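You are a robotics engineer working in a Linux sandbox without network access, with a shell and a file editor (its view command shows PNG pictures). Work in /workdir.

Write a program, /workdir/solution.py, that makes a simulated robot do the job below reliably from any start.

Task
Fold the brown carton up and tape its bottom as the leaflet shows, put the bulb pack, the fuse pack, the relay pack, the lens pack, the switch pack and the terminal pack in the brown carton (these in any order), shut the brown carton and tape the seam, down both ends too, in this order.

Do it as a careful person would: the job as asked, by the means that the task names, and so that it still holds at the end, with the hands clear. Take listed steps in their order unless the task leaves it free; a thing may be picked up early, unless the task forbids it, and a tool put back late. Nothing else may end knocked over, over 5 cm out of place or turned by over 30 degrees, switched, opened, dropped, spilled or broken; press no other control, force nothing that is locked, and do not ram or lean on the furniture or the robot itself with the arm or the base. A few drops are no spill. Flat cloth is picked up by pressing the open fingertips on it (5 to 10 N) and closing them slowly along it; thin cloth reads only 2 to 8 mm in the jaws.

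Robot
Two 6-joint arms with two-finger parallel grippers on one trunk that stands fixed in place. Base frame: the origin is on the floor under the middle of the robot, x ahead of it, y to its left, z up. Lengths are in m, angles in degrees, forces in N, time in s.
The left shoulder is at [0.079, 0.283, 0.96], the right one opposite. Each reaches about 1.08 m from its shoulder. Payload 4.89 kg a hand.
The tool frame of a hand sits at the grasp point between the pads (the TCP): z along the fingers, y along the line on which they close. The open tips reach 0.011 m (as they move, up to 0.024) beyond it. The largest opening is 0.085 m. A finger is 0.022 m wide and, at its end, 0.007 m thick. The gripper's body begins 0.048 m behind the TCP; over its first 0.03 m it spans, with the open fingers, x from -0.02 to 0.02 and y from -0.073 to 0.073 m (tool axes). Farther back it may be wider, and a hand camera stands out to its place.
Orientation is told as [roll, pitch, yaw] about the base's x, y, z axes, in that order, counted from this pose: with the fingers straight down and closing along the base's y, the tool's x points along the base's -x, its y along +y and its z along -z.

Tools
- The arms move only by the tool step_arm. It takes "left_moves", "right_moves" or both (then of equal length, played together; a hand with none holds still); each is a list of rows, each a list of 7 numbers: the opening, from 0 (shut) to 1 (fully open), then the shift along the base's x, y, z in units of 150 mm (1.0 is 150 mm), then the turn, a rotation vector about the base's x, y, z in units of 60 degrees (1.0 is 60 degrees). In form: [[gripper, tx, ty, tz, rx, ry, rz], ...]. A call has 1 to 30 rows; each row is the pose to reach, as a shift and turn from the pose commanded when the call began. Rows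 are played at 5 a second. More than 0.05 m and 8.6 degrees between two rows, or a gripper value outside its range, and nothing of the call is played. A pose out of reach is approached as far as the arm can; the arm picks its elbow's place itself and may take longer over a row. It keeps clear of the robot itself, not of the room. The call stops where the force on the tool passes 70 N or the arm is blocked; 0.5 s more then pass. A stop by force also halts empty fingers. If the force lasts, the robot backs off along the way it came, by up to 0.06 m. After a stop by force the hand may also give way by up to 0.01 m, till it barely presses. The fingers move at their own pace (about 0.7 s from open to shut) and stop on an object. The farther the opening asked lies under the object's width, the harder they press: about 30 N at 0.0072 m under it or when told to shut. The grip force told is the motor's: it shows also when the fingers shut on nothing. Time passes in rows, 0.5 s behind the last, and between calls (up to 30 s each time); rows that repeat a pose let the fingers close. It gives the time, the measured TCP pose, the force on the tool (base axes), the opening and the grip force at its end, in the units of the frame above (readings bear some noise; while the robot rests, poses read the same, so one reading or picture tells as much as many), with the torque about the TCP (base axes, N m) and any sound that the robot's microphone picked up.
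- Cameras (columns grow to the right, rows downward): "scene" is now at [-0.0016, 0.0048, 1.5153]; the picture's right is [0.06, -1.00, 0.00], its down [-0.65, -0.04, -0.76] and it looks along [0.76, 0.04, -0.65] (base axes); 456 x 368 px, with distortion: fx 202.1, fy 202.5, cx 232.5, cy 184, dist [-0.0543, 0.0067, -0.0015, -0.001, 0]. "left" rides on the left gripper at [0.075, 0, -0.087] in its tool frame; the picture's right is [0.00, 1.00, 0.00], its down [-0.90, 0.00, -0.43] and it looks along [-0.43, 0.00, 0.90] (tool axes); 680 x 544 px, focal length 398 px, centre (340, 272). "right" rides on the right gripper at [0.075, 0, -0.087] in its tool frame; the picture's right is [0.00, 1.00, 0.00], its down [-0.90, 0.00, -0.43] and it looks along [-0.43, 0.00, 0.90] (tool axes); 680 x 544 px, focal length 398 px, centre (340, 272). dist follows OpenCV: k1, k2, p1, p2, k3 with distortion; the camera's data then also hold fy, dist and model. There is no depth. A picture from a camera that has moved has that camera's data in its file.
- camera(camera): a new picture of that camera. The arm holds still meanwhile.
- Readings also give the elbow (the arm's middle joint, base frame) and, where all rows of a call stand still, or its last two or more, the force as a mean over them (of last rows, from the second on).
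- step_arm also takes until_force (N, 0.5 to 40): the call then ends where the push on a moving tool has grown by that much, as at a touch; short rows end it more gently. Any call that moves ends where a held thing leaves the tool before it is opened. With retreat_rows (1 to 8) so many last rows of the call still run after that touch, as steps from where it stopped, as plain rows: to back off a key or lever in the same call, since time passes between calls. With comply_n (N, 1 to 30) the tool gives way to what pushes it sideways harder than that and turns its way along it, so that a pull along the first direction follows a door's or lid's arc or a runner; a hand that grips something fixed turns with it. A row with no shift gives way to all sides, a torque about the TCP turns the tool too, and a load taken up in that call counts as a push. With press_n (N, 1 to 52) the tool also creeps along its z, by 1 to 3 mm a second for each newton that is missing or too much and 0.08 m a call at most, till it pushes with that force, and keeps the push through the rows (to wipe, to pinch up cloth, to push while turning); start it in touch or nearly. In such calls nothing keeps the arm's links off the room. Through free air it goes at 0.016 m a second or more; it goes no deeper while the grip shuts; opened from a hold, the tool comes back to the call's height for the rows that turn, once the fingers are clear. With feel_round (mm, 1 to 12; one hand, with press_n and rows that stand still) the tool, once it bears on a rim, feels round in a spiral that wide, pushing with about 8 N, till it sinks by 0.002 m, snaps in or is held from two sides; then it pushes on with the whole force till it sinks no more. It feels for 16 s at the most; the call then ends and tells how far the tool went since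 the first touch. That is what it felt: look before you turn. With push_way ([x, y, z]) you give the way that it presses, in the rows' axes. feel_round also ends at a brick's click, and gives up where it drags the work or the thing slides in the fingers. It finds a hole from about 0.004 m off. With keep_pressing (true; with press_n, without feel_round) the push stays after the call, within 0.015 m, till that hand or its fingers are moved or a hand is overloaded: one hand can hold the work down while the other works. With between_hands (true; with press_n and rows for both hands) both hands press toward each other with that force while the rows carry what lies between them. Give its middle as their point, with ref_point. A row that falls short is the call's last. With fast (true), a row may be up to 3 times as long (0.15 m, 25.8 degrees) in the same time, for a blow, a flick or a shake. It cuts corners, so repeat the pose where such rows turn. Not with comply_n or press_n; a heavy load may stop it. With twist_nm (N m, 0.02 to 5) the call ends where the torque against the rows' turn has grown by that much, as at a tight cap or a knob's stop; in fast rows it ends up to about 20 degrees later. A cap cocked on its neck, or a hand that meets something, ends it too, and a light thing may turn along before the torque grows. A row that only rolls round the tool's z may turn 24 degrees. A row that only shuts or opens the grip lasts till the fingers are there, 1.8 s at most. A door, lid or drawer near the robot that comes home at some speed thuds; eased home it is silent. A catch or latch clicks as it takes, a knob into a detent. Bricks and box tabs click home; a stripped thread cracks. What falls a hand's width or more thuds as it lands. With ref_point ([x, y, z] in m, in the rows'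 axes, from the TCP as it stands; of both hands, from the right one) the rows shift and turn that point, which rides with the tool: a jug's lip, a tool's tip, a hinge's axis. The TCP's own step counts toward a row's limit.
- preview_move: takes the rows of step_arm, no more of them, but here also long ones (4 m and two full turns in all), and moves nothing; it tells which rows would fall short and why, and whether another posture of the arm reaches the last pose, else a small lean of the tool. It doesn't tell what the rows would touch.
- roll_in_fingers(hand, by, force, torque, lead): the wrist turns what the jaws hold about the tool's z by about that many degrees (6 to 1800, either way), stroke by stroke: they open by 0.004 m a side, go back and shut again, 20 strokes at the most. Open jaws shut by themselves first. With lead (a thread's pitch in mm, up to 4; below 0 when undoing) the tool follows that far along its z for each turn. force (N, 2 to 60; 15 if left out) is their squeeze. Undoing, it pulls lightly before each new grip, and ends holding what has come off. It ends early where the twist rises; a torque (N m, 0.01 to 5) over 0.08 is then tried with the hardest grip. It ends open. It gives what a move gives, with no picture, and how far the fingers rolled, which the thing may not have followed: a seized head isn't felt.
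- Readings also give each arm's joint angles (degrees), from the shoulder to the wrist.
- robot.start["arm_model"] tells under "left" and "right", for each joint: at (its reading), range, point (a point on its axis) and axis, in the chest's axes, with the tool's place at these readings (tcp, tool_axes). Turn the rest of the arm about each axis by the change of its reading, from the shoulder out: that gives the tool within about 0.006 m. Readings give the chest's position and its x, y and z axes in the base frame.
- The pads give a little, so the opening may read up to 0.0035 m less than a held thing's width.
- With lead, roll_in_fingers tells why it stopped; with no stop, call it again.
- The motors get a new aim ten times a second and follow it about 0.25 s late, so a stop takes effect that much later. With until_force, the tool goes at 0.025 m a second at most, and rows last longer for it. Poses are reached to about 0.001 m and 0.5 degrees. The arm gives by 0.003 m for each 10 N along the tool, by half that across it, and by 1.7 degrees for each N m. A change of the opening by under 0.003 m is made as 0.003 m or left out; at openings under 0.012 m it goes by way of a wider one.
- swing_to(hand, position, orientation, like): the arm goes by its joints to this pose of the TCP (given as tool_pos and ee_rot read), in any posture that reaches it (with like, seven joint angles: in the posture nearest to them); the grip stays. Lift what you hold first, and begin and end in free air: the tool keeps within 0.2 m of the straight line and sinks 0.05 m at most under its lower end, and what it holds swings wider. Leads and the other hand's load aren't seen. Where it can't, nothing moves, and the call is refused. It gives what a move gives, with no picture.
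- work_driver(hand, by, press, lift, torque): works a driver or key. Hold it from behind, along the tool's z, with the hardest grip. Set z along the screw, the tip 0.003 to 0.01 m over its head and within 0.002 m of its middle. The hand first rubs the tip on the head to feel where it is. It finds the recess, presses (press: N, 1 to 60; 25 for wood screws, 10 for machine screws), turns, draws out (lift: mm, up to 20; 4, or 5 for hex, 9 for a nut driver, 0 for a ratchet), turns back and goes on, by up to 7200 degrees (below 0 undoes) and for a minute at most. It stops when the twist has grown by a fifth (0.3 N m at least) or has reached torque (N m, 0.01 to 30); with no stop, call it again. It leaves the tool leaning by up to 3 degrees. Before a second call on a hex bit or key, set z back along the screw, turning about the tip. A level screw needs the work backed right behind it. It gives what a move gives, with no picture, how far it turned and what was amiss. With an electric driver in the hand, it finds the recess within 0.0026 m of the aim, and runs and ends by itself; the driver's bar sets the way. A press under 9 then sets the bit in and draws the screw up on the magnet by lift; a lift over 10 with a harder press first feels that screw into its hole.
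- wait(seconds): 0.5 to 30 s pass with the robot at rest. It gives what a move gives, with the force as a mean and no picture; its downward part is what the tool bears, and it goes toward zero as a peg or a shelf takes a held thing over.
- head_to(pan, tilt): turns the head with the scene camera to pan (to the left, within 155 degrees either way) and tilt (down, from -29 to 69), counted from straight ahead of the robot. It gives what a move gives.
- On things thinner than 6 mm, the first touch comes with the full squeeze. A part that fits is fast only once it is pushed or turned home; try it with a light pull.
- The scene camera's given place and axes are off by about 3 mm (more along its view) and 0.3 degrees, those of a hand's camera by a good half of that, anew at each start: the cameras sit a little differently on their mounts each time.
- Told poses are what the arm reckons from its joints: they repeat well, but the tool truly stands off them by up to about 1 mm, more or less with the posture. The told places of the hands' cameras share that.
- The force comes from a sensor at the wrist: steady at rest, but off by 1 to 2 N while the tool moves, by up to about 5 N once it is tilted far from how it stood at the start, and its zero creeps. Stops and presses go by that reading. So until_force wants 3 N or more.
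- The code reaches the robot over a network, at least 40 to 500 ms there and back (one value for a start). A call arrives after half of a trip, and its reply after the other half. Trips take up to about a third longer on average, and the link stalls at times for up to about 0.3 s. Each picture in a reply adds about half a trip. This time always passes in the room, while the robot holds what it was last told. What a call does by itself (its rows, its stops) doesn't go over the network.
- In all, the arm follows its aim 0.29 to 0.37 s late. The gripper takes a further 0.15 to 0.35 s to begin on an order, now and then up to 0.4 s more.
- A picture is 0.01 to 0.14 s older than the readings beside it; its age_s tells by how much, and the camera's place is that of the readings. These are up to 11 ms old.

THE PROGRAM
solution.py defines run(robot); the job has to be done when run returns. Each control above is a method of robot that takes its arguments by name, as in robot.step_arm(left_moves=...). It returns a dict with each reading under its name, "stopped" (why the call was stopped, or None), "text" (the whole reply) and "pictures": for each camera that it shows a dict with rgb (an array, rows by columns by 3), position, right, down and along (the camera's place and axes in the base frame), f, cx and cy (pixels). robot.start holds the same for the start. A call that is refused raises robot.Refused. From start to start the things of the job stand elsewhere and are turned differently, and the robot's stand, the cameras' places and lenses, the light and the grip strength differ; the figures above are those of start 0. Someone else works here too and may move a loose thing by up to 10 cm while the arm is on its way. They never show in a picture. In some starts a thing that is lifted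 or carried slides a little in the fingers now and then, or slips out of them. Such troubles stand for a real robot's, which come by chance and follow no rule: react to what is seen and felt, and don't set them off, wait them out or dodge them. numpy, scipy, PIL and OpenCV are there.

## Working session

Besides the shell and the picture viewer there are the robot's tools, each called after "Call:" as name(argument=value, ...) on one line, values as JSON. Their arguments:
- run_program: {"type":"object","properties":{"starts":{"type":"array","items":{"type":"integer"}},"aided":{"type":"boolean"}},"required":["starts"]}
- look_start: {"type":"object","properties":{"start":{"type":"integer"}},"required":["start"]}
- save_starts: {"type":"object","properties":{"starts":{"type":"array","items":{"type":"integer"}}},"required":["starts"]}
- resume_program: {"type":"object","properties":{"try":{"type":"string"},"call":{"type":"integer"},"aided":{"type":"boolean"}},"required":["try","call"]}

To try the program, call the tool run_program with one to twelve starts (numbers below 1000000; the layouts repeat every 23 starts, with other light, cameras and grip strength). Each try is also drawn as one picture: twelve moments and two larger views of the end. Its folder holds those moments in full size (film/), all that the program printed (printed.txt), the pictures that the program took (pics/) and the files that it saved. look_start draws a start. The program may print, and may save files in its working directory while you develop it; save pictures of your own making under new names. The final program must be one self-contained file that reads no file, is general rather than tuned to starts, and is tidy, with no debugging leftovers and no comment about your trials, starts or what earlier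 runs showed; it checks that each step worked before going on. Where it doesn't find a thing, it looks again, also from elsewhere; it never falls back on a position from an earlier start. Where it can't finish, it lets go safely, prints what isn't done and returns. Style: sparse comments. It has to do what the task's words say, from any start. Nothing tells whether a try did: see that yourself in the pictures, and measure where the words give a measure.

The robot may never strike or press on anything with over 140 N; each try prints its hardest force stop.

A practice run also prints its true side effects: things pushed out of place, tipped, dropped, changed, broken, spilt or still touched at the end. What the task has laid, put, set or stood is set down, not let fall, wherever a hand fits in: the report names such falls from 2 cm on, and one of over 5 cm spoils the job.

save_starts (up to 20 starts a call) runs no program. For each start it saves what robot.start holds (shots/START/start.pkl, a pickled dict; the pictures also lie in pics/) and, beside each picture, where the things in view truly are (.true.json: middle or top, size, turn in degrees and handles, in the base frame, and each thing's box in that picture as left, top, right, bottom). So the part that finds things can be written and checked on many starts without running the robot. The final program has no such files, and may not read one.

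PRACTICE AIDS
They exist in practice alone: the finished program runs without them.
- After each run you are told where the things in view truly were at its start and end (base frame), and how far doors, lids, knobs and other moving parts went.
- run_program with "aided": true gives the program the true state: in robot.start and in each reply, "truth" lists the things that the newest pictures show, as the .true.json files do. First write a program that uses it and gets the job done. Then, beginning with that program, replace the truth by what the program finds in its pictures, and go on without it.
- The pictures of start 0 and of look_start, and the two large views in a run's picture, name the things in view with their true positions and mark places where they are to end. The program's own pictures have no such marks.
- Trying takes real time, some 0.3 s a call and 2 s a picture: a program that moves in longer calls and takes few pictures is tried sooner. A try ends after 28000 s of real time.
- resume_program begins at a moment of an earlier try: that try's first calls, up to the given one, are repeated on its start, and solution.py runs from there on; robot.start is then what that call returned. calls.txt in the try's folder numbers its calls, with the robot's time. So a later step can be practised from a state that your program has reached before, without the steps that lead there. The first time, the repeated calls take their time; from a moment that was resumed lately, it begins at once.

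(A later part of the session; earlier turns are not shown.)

View /tmp/m.png

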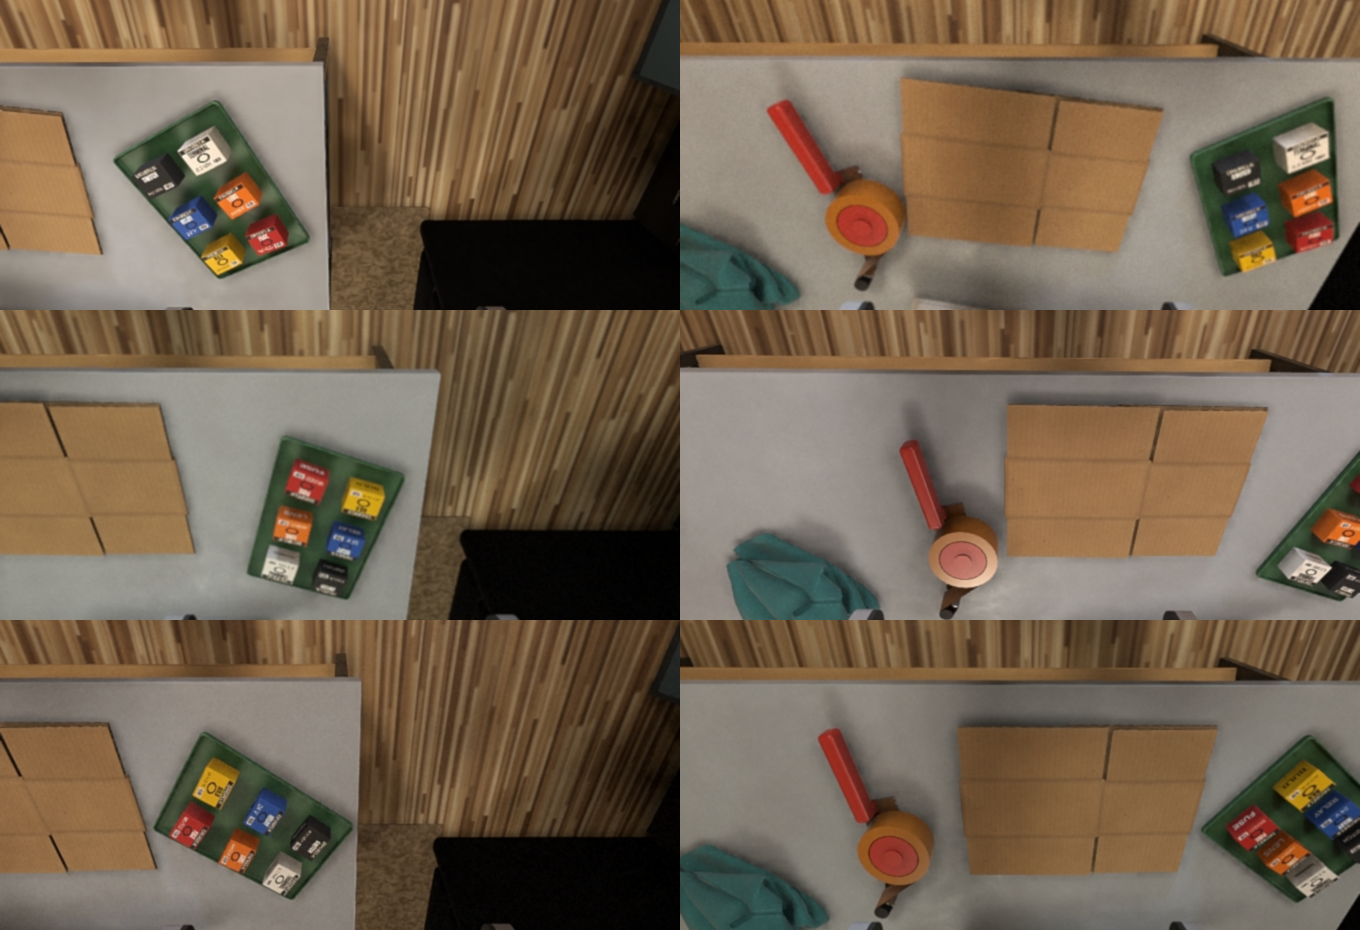

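```bash
cd /workdir; ls; ls src dev; cat src/a_geo.py
```

```text
dev
pics
runs
shots
solution.py
src
start0
tools_dump.py
dev:
base.py
dbg.py
e1.py
e10.py
e11.py
e12.py
e13.py
e14.py
e15.py
e16.py
e17.py
e18.py
e19.py
e2.py
e20.py
e21.py
e22.py
e23.py
e24.py
e25.py
e26.py
e27.py
e28.py
e29.py
e3.py
e4.py
e5.py
e6.py
e7.py
e8.py
e9.py
gun.py
kin.py
lay.py
lib.py
mk
mont.py
open1.py
ortho.py
worlds.pkl

src:
a_geo.py
b_see.py
"""Folds up a carton, tapes its bottom, packs it, shuts it and tapes its top, with two arms."""
import itertools
import math
import re
from collections import namedtuple
from dataclasses import dataclass, replace

import cv2
import numpy as np
from scipy.ndimage import gaussian_filter1d
from scipy.spatial.transform import Rotation

EX, EY, EZ = np.eye(3)
DOWN = np.diag([-1.0, 1.0, -1.0])
LEFT, RIGHT = 'left', 'right'
SIDE = {LEFT: 1, RIGHT: -1}
OTHER = {LEFT: RIGHT, RIGHT: LEFT}
TABLE = 0.72
LONG, SHORT, WALL, FLAP, CARD = 0.21, 0.15, 0.096, 0.076, 0.0036
PACK = (0.052, 0.042, 0.036)
SPAN = 0.085

Pose = namedtuple('Pose', 'p R g')
Box = namedtuple('Box', 'c R half')


class Failed(Exception):
    pass


# ---------------------------------------------------------------- geometry

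def vec(*a):
    return np.array(a, float)


def unit(v):
    return v / np.linalg.norm(v)


def sin(deg):
    return math.sin(math.radians(deg))


def cos(deg):
    return math.cos(math.radians(deg))


def cross(a, b):
    return vec(a[1] * b[2] - a[2] * b[1], a[2] * b[0] - a[0] * b[2], a[0] * b[1] - a[1] * b[0])


def wrap(deg, period=360):
    return (deg + period / 2) % period - period / 2


def heading(deg):
    return vec(cos(deg), sin(deg), 0)


def bearing(v):
    return math.degrees(math.atan2(v[1], v[0]))


def turn(axis, deg):
    x, y, z = unit(axis)
    k = np.array([[0, -z, y], [z, 0, -x], [-y, x, 0]])
    return np.eye(3) + sin(deg) * k + (1 - cos(deg)) * k @ k


def rotvec(R):
    return np.degrees(Rotation.from_matrix(R).as_rotvec())


def axes(x, y):
    return np.column_stack([x, y, cross(x, y)])


def frame(z, y):
    """Tool axes with the fingers along z, closing as nearly along y as that allows."""
    z = unit(z)
    y = unit(y - z * (y @ z))
    return np.column_stack([cross(y, z), y, z])


def leaning(yaw, lean):
    """Tool axes with the fingers swung from straight down toward the heading yaw."""
    return frame(heading(yaw) * sin(lean) - EZ * cos(lean), heading(yaw + 90))


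def shifted(pose, by, g=None):
    return Pose(pose.p + by, pose.R, pose.g if g is None else g)


def backed(pose, by, g=None):
    return shifted(pose, -by * pose.R[:, 2], g)


def carried(pose, R, source, target):
    """The pose that moves a held thing's point source to target and turns the thing by R."""
    return Pose(target + R @ (pose.p - source), R @ pose.R, pose.g)


def steps(a, b, most):
    return np.linspace(a, b, max(1, math.ceil(abs(b - a) / most)) + 1)[1:]


def tip_reach(g):
    """How far the fingertips stand beyond the TCP at the opening g."""
    return math.sqrt(0.0568 ** 2 - (g * SPAN / 2 - 0.0054) ** 2) - 0.032


def tips_at(point, R, g):
    return Pose(point - R[:, 2] * tip_reach(g), R, g)


def touching(point, normal, R, g):
    """The pose that sets the fingertips' nearest corner on the plane through point."""
    half = 0.011 * abs(R[:, 0] @ normal) + (g * SPAN / 2 + 0.007) * abs(R[:, 1] @ normal)
    return tips_at(point + normal * half, R, g)


def gap(balls, boxes):
    """The least distance between balls (rows of x, y, z, radius) and boxes."""
    if not len(boxes) or not len(balls):
        return 1.0
    c, R, half = (np.array(v) for v in zip(*boxes))
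    d = np.abs((balls[None, :, :3] - c[:, None]) @ R) - half[:, None]
    d = np.linalg.norm(np.maximum(d, 0), axis=2) + np.minimum(d.max(axis=2), 0)
    return float((d - balls[:, 3]).min())


def apart(a, b):
    return float((np.linalg.norm(a[:, None, :3] - b[None, :, :3], axis=2) - a[:, None, 3] - b[None, :, 3]).min())


def placed(balls, p, R):
    return np.column_stack([balls[:, :3] @ R.T + p, balls[:, 3]])


# ---------------------------------------------------------------- the arms

UPPER, FORE, OFFSET, WRIST, TOOL = 0.425, 0.392, 0.134, 0.1, 0.242
LIMITS = np.array([[-170, 170], [-95, 112], [2, 164], [-66, 273], [-170, 170], [-175, 175]])
BODY = np.array([[0, 0, -0.26, 0.046], [0, 0, -0.21, 0.044], [0, 0, -0.165, 0.042], [0, 0, -0.125, 0.04],
                 [0, 0, -0.1, 0.034], [-0.046, 0, -0.094, 0.016], [-0.046, 0, -0.112, 0.016],
                 [0.08, 0, -0.098, 0.018], [0.058, 0, -0.11, 0.01],
                 [0, 0.052, -0.088, 0.019], [0, -0.052, -0.088, 0.019]])


def shoulder(h):
    return vec(0.06, 0.42 * SIDE[h], 0.96)


def joints(h, pose):
    """The six joint angles for a tool pose with the elbow up, or None out of reach."""
    k, (x, y, z) = SIDE[h], pose.R.T
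    d = pose.p - TOOL * z - shoulder(h)
    radius = math.hypot(d[0], d[1])
    if radius < 0.2:
        return None
    head = bearing(d) + k * math.degrees(math.asin(OFFSET / radius))
    ahead, across = heading(head), heading(head + 90)
    link = unit(cross(z, across))
    d = d - WRIST * link
    far, high = d @ ahead, d[2]
    c = (far ** 2 + high ** 2 - UPPER ** 2 - FORE ** 2) / (2 * UPPER * FORE)
    if abs(c) > 1:
        return None
    bend = math.degrees(math.acos(c))
    lift = bearing((high, far)) - bearing((UPPER + FORE * c, FORE * sin(bend)))
    return vec(-k * head, lift, bend, (lift + bend + bearing((link @ ahead, link[2])) + 76) % 360 - 76,
               bearing((-k * z @ across, z @ cross(across, link))), -k * bearing((-link @ x, link @ y)))


def chain(h, q):
    """Elbow, forearm end, first wrist point, wrist, the arm plane's outer normal and the tool axes."""
    k = SIDE[h]
    ahead, across = heading(-k * q[0]), heading(90 - k * q[0])
    elbow = shoulder(h) + UPPER * (ahead * sin(q[1]) + EZ * cos(q[1]))
    end = elbow + FORE * (ahead * sin(q[1] + q[2]) + EZ * cos(q[1] + q[2]))
    rise = q[3] - q[1] - q[2]
    link = ahead * cos(rise) + EZ * sin(rise)
    z = cross(across, link) * sin(q[4]) - k * across * cos(q[4])
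    x = k * cross(z, link) * sin(q[5]) - link * cos(q[5])
    first = end - k * across * OFFSET
    return elbow, end, first, first + WRIST * link, k * across, axes(x, cross(z, x))


def tool_pose(h, q, g):
    *_, wrist, _, R = chain(h, q)
    return Pose(wrist + TOOL * R[:, 2], R, g)


def freedom(q):
    """Room left to the reach and the joint limits, in metres or their like."""
    stretch = math.sqrt(UPPER ** 2 + FORE ** 2 + 2 * UPPER * FORE * cos(q[2]))
    limit = min((q - LIMITS[:, 0]).min(), (LIMITS[:, 1] - q).min(), q[4] - 12, 168 - q[4])
    return min(UPPER + FORE - stretch, limit * 0.0025)


def hand_balls(pose, fingers=True):
    w = pose.g * SPAN / 2
    tip = tip_reach(pose.g)
    rows = [(0.036 + w * 0.55, -0.066, 0.016), (0.016 + w, tip - 0.06, 0.017)]
    if fingers:
        rows += [(0.006 + w, tip - 0.035, 0.012), (0.002 + w, tip - 0.02, 0.01), (0.001 + w, tip - 0.008, 0.008)]
    pairs = [(0, s * y, z, r) for y, z, r in rows for s in (1, -1)]
    return placed(np.vstack([BODY, pairs]), pose.p, pose.R)


def link_balls(h, q):
    elbow, end, first, wrist, out, _ = chain(h, q)
    rows = [(*(elbow + (end - elbow) * t), 0.046) for t in np.linspace(0.15, 1, 7)]
    rows += [(*(shoulder(h) + (elbow - shoulder(h)) * t - out * 0.138), 0.065) for t in np.linspace(0.4, 1, 5)]
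    rows += [(*p, 0.047) for p in (end + out * 0.015, (end + first) / 2, first * 1.2 - wrist * 0.2, (first + wrist) / 2)]
    return np.array(rows + [(*elbow, 0.07)])


# ---------------------------------------------------------------- the things

@dataclass(frozen=True)
class Carton:
    """Walls' middle (x, y), the seam's heading, the corner angle and the upper flaps' inward angles."""
    x: float
    y: float
    yaw: float
    stance: str = 'inverted'
    corner: float = 90.0
    short: float = 0.0
    long: float = 0.0

    @property
    def e(self):
        return heading(self.yaw)

    @property
    def f(self):
        return heading(self.yaw + 90)

    @property
    def middle(self):
        height = {'flat': 0, 'inverted': FLAP + WALL / 2, 'side': CARD + SHORT / 2, 'upright': CARD + WALL / 2}
        return vec(self.x, self.y, TABLE + height[self.stance])

    @property
    def lid(self):
        return self.middle + EZ * (WALL / 2 + CARD)

    def crease(self, kind, k):
        """Middle, direction and outward normal of the upper crease of a long or short flap."""
        d = heading(self.yaw + self.corner)
        if kind == 'long':
            return self.middle + k * d * SHORT / 2 + EZ * WALL / 2, self.e, k * self.f
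        return self.middle + k * self.e * LONG / 2 + EZ * (WALL / 2 - 0.004), d, k * cross(d, EZ)

    def flap(self, kind, k, angle):
        """The crease's middle, the way up the flap and its outer normal, with the flap folded in by angle."""
        crease, _, out = self.crease(kind, k)
        return crease, EZ * cos(angle) - out * sin(angle), out * cos(angle) + EZ * sin(angle)

    def boxes(self):
        e, f, mid, R = self.e, self.f, self.middle, axes(self.e, self.f)
        if self.stance == 'flat':
            layers = (-0.075, 0.105, 0.124, 0.0018, 0.0018), (0.075, 0.105, 0.124, 0.009, 0.003), (-0.105, 0.075, 0.12, 0.0075, 0.003)
            return [Box(mid + e * s + EZ * z, R, vec(a, b, c)) for s, a, b, z, c in layers]
        if self.stance == 'side':
            return [Box(mid - f * (FLAP - CARD) / 2, R, vec(LONG / 2 + CARD, (WALL + FLAP + CARD) / 2, SHORT / 2 + CARD))]
        out = []
        for (kind, length, angle), k in itertools.product((('long', LONG, self.long), ('short', SHORT, self.short)), (1, -1)):
            crease, along, normal = self.crease(kind, k)
            low = mid[2] * 2 - crease[2] - (FLAP if self.stance == 'inverted' else CARD)
            out.append(Box(vec(*crease[:2], (low + crease[2]) / 2) + normal * CARD / 2, np.column_stack([along, normal, EZ]),
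                           vec(length / 2 + 0.002, CARD / 2, (crease[2] - low) / 2)))
            _, up, normal = self.flap(kind, k, angle)
            out.append(Box(crease + up * FLAP / 2 + normal * CARD / 2, np.column_stack([along, normal, up]),
                           vec(length / 2 - 0.001, CARD / 2, FLAP / 2)))
        return out


@dataclass(frozen=True)
class Pack:
    x: float
    y: float
    yaw: float
    floor: float
    size: tuple = PACK

    @property
    def middle(self):
        return vec(self.x, self.y, self.floor + self.size[2] / 2)

    def boxes(self):
        return [Box(self.middle, turn(EZ, self.yaw), vec(*self.size) / 2)]


# The tape gun's own axes: x along the handle toward the head, y toward the roll, z along the roll's axis.
ROLL, ROLLER = vec(0.129, 0.027, 0), vec(0.2345, -0.032, 0)
ROLL_RADIUS, ROLLER_RADIUS, TAPE = 0.0535, 0.012, 0.05
GUN_BALLS = np.array([[-0.045, 0, 0, 0.02], [0, 0, 0, 0.02], [0.07, 0.02, 0, 0.03], [0.129, 0.027, 0, 0.059],
                      [0.19, 0, 0, 0.04], [0.2345, -0.032, 0, 0.028]])


@dataclass(frozen=True)
class Gun:
    x: float
    y: float
    yaw: float

    @property
    def middle(self):
        return vec(self.x, self.y, TABLE + 0.029)

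    def boxes(self):
        R = turn(EZ, self.yaw)
        parts = ((0.005, 0, 0.066, 0.011, 0.017), (0.129, 0.027, 0.055, 0.055, 0.029), (0.21, -0.015, 0.04, 0.035, 0.029))
        return [Box(self.middle + R @ vec(x, y, 0), R, vec(*half)) for x, y, *half in parts]
```

```bash
cd /workdir; cat src/b_see.py; cat dev/lib.py; cat /tmp/t1.py
```

```text
# ---------------------------------------------------------------- seeing

CORNERS = np.array(list(itertools.product((-1, 1), repeat=3)), float)
EDGES = np.array([(i, j) for i in range(8) for j in range(i) if np.abs(CORNERS[i] - CORNERS[j]).sum() == 2])
MAP_STEP, MAP_X, MAP_Y = 0.002, (0.45, 1.25), (-0.95, 0.6)
MAP = np.stack(np.meshgrid(np.arange(*MAP_X, MAP_STEP), np.arange(*MAP_Y, MAP_STEP), indexing='ij'), axis=-1)


def tints(rgb):
    """Lightness, warmth and greenness of white-balanced colours."""
    r, g, b = np.moveaxis(rgb, -1, 0)
    total = r + g + b + 0.08
    return np.stack([total / 3, (r - b) / total, (g - (r + b) / 2) / total], axis=-1).astype(np.float32)


class View:
    """A hand camera's picture with the pixels that the robot hides marked."""

    def __init__(self, picture, balls):
        self.eye = vec(*picture['position'])
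        self.R = np.column_stack([picture['right'], picture['down'], picture['along']])
        self.f, self.centre = picture['f'], vec(picture['cx'], picture['cy'])
        self.rgb = cv2.GaussianBlur(np.asarray(picture['rgb'], np.float32), (0, 0), 0.7)
        self.tint = None
        self.open = np.zeros(self.rgb.shape[:2], np.uint8)
        self.open[2:-2, 2:-2] = 1
        ring = np.array([heading(a) for a in range(0, 360, 30)])
        for *p, r in balls:
            ray = vec(*p) - self.eye
            if ray @ self.R[:, 2] > r:
                rim = self.project(p + ring @ frame(ray, self.R[:, 0]).T * (r * 1.15 + 0.002))
                cv2.fillConvexPoly(self.open, np.clip(rim, -3000, 3000).astype(np.int32), 0)

    def balance(self, white):
        self.tint = tints(self.rgb / white)

    def project(self, points):
        d = (points - self.eye) @ self.R
        return self.centre + self.f * d[..., :2] / np.maximum(d[..., 2:], 0.005)

    def on_plane(self, pixels, z):
        rays = np.concatenate([(pixels - self.centre) / self.f, np.ones_like(pixels[..., :1])], axis=-1) @ self.R.T
        return self.eye + rays * (z - self.eye[2]) / np.minimum(rays[..., 2:], -1e-3)

    def sample(self, image, pixels):
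        pixels = pixels.astype(np.float32)
        return cv2.remap(image, pixels[..., 0], pixels[..., 1], cv2.INTER_LINEAR)

    def outline(self, boxes):
        mask = np.zeros_like(self.open)
        for box in boxes:
            corners = np.clip(self.project(box.c + (CORNERS * box.half) @ box.R.T), -5000, 5000)
            cv2.fillConvexPoly(mask, cv2.convexHull(np.rint(corners * 16).astype(np.int32)), 1, shift=4)
        return mask

    def from_above(self, image, z, hidden=()):
        """The image laid on the level z of the map, and where it is valid."""
        pixels = self.project(np.dstack([MAP, np.full(MAP.shape[:2], z)]))
        return self.sample(image, pixels), self.sample(self.open & (1 - self.outline(hidden)), pixels) > 0


def blocked(eye, points, boxes):
    hit = np.zeros(len(points), bool)
    rays = eye - points
    rays /= np.linalg.norm(rays, axis=1, keepdims=True)
    for box in boxes:
        start, way = (points + rays * 0.0015 - box.c) @ box.R, rays @ box.R + 1e-9
        a, b = (-box.half - start) / way, (box.half - start) / way
        hit |= np.maximum(np.minimum(a, b).max(axis=1), 0) < np.maximum(a, b).min(axis=1)
    return hit


def edge_points(boxes, spacing):
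    """Points along the boxes' longer edges, with their directions."""
    points, ways = [], []
    for box in boxes:
        corners = box.c + (CORNERS * box.half) @ box.R.T
        for a, b in corners[EDGES]:
            length = math.dist(a, b)
            count = int(length / spacing + 0.501) if length > 0.015 else 0
            points += [a + (b - a) * (i + 0.5) / count for i in range(count)]
            ways += [(b - a) / length] * count
    return np.array(points), np.array(ways)


def contrast_profiles(view, boxes, points, ways, reach, hidden, edge):
    """For each visible edge point: its normal in the picture and how well each shift along that fits."""
    pixels = view.project(points)
    normals = (view.project(points + ways * 0.001) - pixels)[:, ::-1] * (1, -1)
    normals /= np.linalg.norm(normals, axis=1, keepdims=True) + 1e-9
    seen = (view.sample(view.open, pixels[None])[0] > 0) & ~blocked(view.eye, points, list(boxes) + list(hidden))
    pixels, normals = pixels[seen], normals[seen]
    if not seen.any():
        return seen, normals, np.zeros((0, 2 * reach + 1)), np.zeros(0, bool)
    filled = view.sample(view.outline(boxes), np.stack([pixels + normals * 2.2, pixels - normals * 2.2]))
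    normals[filled[0] > filled[1]] *= -1
    rim = filled[0] != filled[1]
    line = pixels[:, None] + normals[:, None] * np.arange(-reach - 2, reach + 3)[:, None]
    tint, valid = view.sample(view.tint, line), view.sample(view.open, line) > 0
    tint[..., 0] = 0.25 * np.log(tint[..., 0] + 0.12)
    change = (tint[:, :-4] + tint[:, 1:-3] - tint[:, 3:-1] - tint[:, 4:]) / 2
    score = np.tanh(np.linalg.norm(change, axis=2) / 0.12)
    if edge is not None:
        # card is warmer than the table, but not than the floor in front of it
        rim &= view.on_plane(pixels + normals * 4, TABLE)[:, 0] > edge + 0.003
        score = np.where(rim[:, None], np.tanh(np.maximum(change[..., 1], 0) / 0.06), 0.3 * score)
    return seen, normals, score * (valid[:, :-4] & valid[:, 4:]), rim


def fit(views, thing, spans, rounds=4, hidden=(), edge=None, spacing=0.012):
    """Shifts the named fields of thing, within spans, till its edges meet those in the pictures.

    Returns the thing and the mean fit of its outline, from 0 to 1."""
    names, span = list(spans), vec(*spans.values())
    draws = np.random.default_rng(0).uniform(-1, 1, (4000, len(span)))
    draws[0] = 0
    quality = 0.0
    for _ in range(rounds):
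        boxes = thing.boxes()
        points, ways = edge_points(boxes, spacing)
        moved = [edge_points(replace(thing, **{n: getattr(thing, n) + s * 0.01}).boxes(), spacing)[0] for n, s in zip(names, span)]
        total, rims = np.zeros(len(draws)), []
        for view in views:
            slopes = np.stack([view.project(m) - view.project(points) for m in moved], axis=2) * 100
            depth = np.median(np.linalg.norm(points - view.eye, axis=1))
            reach = int(np.clip(2.2 * span[0] * view.f / depth, 8, 120))
            seen, normals, score, rim = contrast_profiles(view, boxes, points, ways, reach, hidden, edge)
            if seen.any():
                shifts = draws @ np.einsum('ni,nij->jn', normals, slopes[seen])
                smooth = gaussian_filter1d(score, max(0.8, reach / 14), axis=1, mode='constant')
                at = np.clip(shifts + reach, 0, 2 * reach - 0.001)
                rows, low = np.arange(len(score)), at.astype(int)
                total += (smooth[rows, low] * (1 + low - at) + smooth[rows, low + 1] * (at - low)).sum(axis=1)
                rims.append((score[rim], low[:, rim]))
        best = int(total.argmax())
        thing = replace(thing, **{n: float(getattr(thing, n) + d) for n, d in zip(names, draws[best] * span)})
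        slack = np.arange(-2, 4)[:, None]
        found = [s[np.arange(len(s)), np.clip(low[best] + slack, 0, s.shape[1] - 1)].max(axis=0) for s, low in rims]
        quality = float(sum(v.sum() for v in found) / (sum(len(v) for v in found) + 3))
        span = span / 2.5
    return thing, quality


def largest(mask, opening=3):
    mask = cv2.morphologyEx(mask.astype(np.uint8), cv2.MORPH_OPEN, np.ones((opening, opening), np.uint8))
    count, labels, stats, _ = cv2.connectedComponentsWithStats(mask)
    return [labels == i for i in 1 + np.argsort(-stats[1:, cv2.CC_STAT_AREA])[:min(6, count - 1)]]


def rectangle(mask):
    """Middle, long side's heading, length and width of the rectangle round a patch of the map."""
    middle, (a, b), angle = cv2.minAreaRect(MAP[mask].astype(np.float32))
    return vec(*middle, 0), wrap(angle if a > b else angle + 90, 180), max(a, b), min(a, b)


def table_white(view):
    rgb, valid = view.from_above(view.rgb, TABLE)
    rgb = rgb[valid & (MAP[..., 0] > 0.7) & (MAP[..., 0] < 1.0) & (MAP[..., 1] < 0.15)]
    tint = tints(rgb / 128)
    grey = (np.abs(tint[:, 1] - 0.02) < 0.1) & (np.abs(tint[:, 2]) < 0.05) & (tint[:, 0] > 0.4)
    if grey.sum() < 500:
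        raise Failed('the table was not seen')
    return np.median(rgb[grey], axis=0)


def top_map(views, z, hidden=()):
    """The tints of the views laid on the level z; each place from the camera that is nearest above it."""
    out, nearest = np.full((*MAP.shape[:2], 3), np.nan, np.float32), np.full(MAP.shape[:2], 9.0)
    for view in views:
        tint, valid = view.from_above(view.tint, z, hidden)
        distance = np.linalg.norm(MAP - view.eye[:2], axis=2)
        valid &= distance < nearest
        out[valid], nearest[valid] = tint[valid], distance[valid]
    return np.moveaxis(out, -1, 0)


def find_table(views):
    """The front edge's x and the top's left end."""
    light, warm, green = top_map(views, TABLE)
    patches = largest((np.abs(warm) < 0.06) & (np.abs(green) < 0.035) & (light > 0.45), 5)
    if not patches or patches[0].sum() < 20000:
        return None
    grey = patches[0]
    fronts = MAP[grey.argmax(axis=0), 0, 0][grey.sum(axis=0) > 30]
    ends = MAP[0, grey.shape[1] - 1 - grey[:, ::-1].argmax(axis=1), 1][grey.sum(axis=1) > 30]
    return float(np.percentile(fronts, 35)), float(np.percentile(ends, 60))


def find_tray(views, top):
    light, warm, green = top_map(views, TABLE + 0.008)
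    for patch in largest(top & (green > 0.06) & (warm > -0.1) & (warm < 0.12)):
        middle, yaw, length, width = rectangle(patch)
        if abs(length - 0.26) < 0.035 and abs(width - 0.19) < 0.035:
            return Box(middle + EZ * (TABLE + 0.006), turn(EZ, yaw), vec(0.13, 0.095, 0.006))


def find_flat_carton(views, top, edge):
    light, warm, green = top_map(views, TABLE + 0.008)
    card = top & (warm > 0.11) & (warm < 0.32) & (np.abs(green) < 0.04)
    for patch in largest(cv2.morphologyEx(card.astype(np.uint8), cv2.MORPH_CLOSE, np.ones((3, 3))), 11):
        middle, yaw, length, width = rectangle(patch)
        if 0.3 < length < 0.42 and 0.17 < width < 0.3:
            guess = Carton(*middle[:2], wrap(yaw + 90, 180) - 90, 'flat')
            carton, quality = fit(views, guess, dict(x=0.04, y=0.04, yaw=8), edge=edge)
            if quality > 0.6:
                return carton


def find_gun(views, top):
    """The gun lying on either side, from its round red hub and its long red handle."""
    light, warm, green = top_map(views, TABLE + 0.054)
    patches = largest(top & (warm > 0.14) & (green < -0.075))
    for hub in patches:
        centre, _, length, width = rectangle(hub)
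        if not 0.064 < width <= length < 0.088:
            continue
        light, warm, green = top_map(views, TABLE + 0.042)
        for handle in largest(top & (warm > 0.14) & (green < -0.075) & (np.linalg.norm(MAP - centre[:2], axis=2) > 0.068)):
            middle, yaw, length, width = rectangle(handle)
            if 0.09 < length < 0.15 and width < 0.045 and 0.1 < math.dist(middle, centre) < 0.16:
                yaw += 180 * (heading(yaw) @ (centre - middle) < 0)
                origin = middle + heading(yaw) * ((centre - middle) @ heading(yaw) - ROLL[0])
                if (centre - middle) @ heading(yaw + 90) > 0.01:
                    return Gun(*origin[:2], yaw)


PACK_TINTS = {
    'bulb': lambda light, warm, green: (warm > 0.25) & (green > 0.05),
    'fuse': lambda light, warm, green: (warm > 0.25) & (green < -0.13),
    'relay': lambda light, warm, green: warm < -0.16,
    'lens': lambda light, warm, green: (warm > 0.33) & (green > -0.13) & (green < 0.05),
    'switch': lambda light, warm, green: (light < 0.4) & (np.abs(green) < 0.035) & (np.abs(warm) < 0.1),
    'terminal': lambda light, warm, green: (light > 1.25) & (np.abs(warm) < 0.09) & (np.abs(green) < 0.04),
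}


def floor_at(tray, x, y):
    inside = (np.abs((vec(x, y, 0) - tray.c) @ tray.R)[:2] < tray.half[:2]).all()
    return TABLE + 0.004 * inside


def fit_pack(views, guesses, hidden):
    rough = [fit(views, g, dict(x=0.014, y=0.014, yaw=25), 2, hidden, spacing=0.005) for g in guesses]
    best = max(rough, key=lambda found: found[1])[0]
    return fit(views, best, dict(x=0.003, y=0.003, yaw=6), 2, hidden, spacing=0.005)


def find_packs(views, names, top, tray, hidden):
    """The named packs by their colours; each may stand on any of its sides."""
    tint = top_map(views, TABLE + 0.038, hidden)
    found = {}
    for name in names:
        share = cv2.blur((PACK_TINTS[name](*tint) & top).astype(np.float32), (21, 21))
        for _ in range(3):
            x, y = MAP[np.unravel_index(share.argmax(), share.shape)]
            if share.max() < 0.15:
                break
            floor, (a, b, c) = floor_at(tray, x, y), PACK
            pack, quality = fit_pack(views, [Pack(x, y, yaw, floor) for yaw in (0, 45, 90, 135)], hidden)
            if quality < 0.75:
                for size in ((a, c, b), (b, c, a)):
                    other = fit_pack(views, [Pack(x, y, yaw, floor, size) for yaw in (0, 45, 90, 135)], hidden)
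                    if other[1] > quality + 0.08:
                        pack, quality = other
            if quality > 0.45:
                found[name] = pack
                break
            share[np.linalg.norm(MAP - (x, y), axis=2) < 0.04] = 0
    return found

import glob, json, sys, time
import numpy as np
from PIL import Image
np.set_printoptions(linewidth=200, suppress=True, precision=4)
for f in sorted(glob.glob('/workdir/src/[a-y]_*.py')):
    exec(compile(open(f).read(), f, 'exec'), globals())
def load(f):
    c = json.load(open(f.replace('.png', '.json')))
    c['rgb'] = np.array(Image.open(f).convert('RGB'))
    return c
def hand_of(c, g):
    R = np.column_stack([c['right'], c['down'], c['along']]) @ np.column_stack([(0, 1, 0), (-0.903, 0, -0.43), (-0.43, 0, 0.903)]).T
    return Pose(vec(*c['position']) - R @ vec(0.075, 0, -0.087), R, g)
def view(f, g=1, white=None):
    c = load(f); v = View(c, hand_balls(hand_of(c, g)))
    v.white = table_white(v) if white is None else white
    v.balance(v.white)
    return v
def draw(v, boxes, col=(0, 255, 0)):
    im = v.rgb.clip(0, 255).astype(np.uint8).copy()
    im[v.open == 0] = im[v.open == 0] // 2 + np.array([0, 0, 90], np.uint8)
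    P, _ = edge_points(boxes, 0.003)
    for u in v.project(P[~blocked(v.eye, P, boxes)]):
        if abs(u).max() < 2000: cv2.circle(im, tuple(np.rint(u).astype(int)), 0, col, -1)
    return im
exec(open('/workdir/dev/lib.py').read())
sys.path.insert(0,'/workdir/dev'); from lay import layout
import pickle
ims=[]; W={}
for n in (2,6,9,11,12,13,16,17):
    T=layout(n); t0=time.time()
    V=[view(f) for f in sorted(glob.glob(f'/workdir/runs/031_start{n}/pics/00[1-9]*.png'))]
    edge,end=find_table(V)
    top=(MAP[...,0]>edge+0.004)&(MAP[...,0]<edge+0.45)&(MAP[...,1]<end-0.004)
    tray=find_tray(V,top); c=find_flat_carton(V,top,edge); g=find_gun(V,top); t1=time.time()
    P=find_packs(V,PACK_TINTS,top,tray,(c.boxes() if c else [])+(g.boxes() if g else []))
    err=[(k[0],*np.round(1000*(p.middle-T[k+' pack']['centre']))[:2].astype(int).tolist(),round(wrap(p.yaw-T[k+' pack']['yaw'],180)),p.size==PACK or 'SIDE') for k,p in P.items()]
    tc=T.get('brown carton')
    print(n,'edge %.3f end %.3f'%(edge,end),'tray',tray and tray.c[:2],'cart',c and tc and (np.round(1000*(c.middle-c.e*0.075-tc['centre']))[:2],round(c.yaw-tc['yaw'],1)),g and np.round([g.x,g.y,g.yaw],3),'%.1f %.1f'%(t1-t0,time.time()-t1))
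    print('    ',err)
    W[n]=(edge,end,tuple(tray),c and (c.x,c.y,c.yaw),g and (g.x,g.y,g.yaw),{k:(p.x,p.y,p.yaw,p.floor) for k,p in P.items()})
    if n in(2,13): ims.append(np.hstack([draw(v,[b for t in [c,g,*P.values()] if t for b in t.boxes()]+[tray]) for v in V]))
Image.fromarray(np.vstack(ims)).save('/tmp/m.png'); pickle.dump(W,open('/workdir/dev/worlds.pkl','wb'))
```

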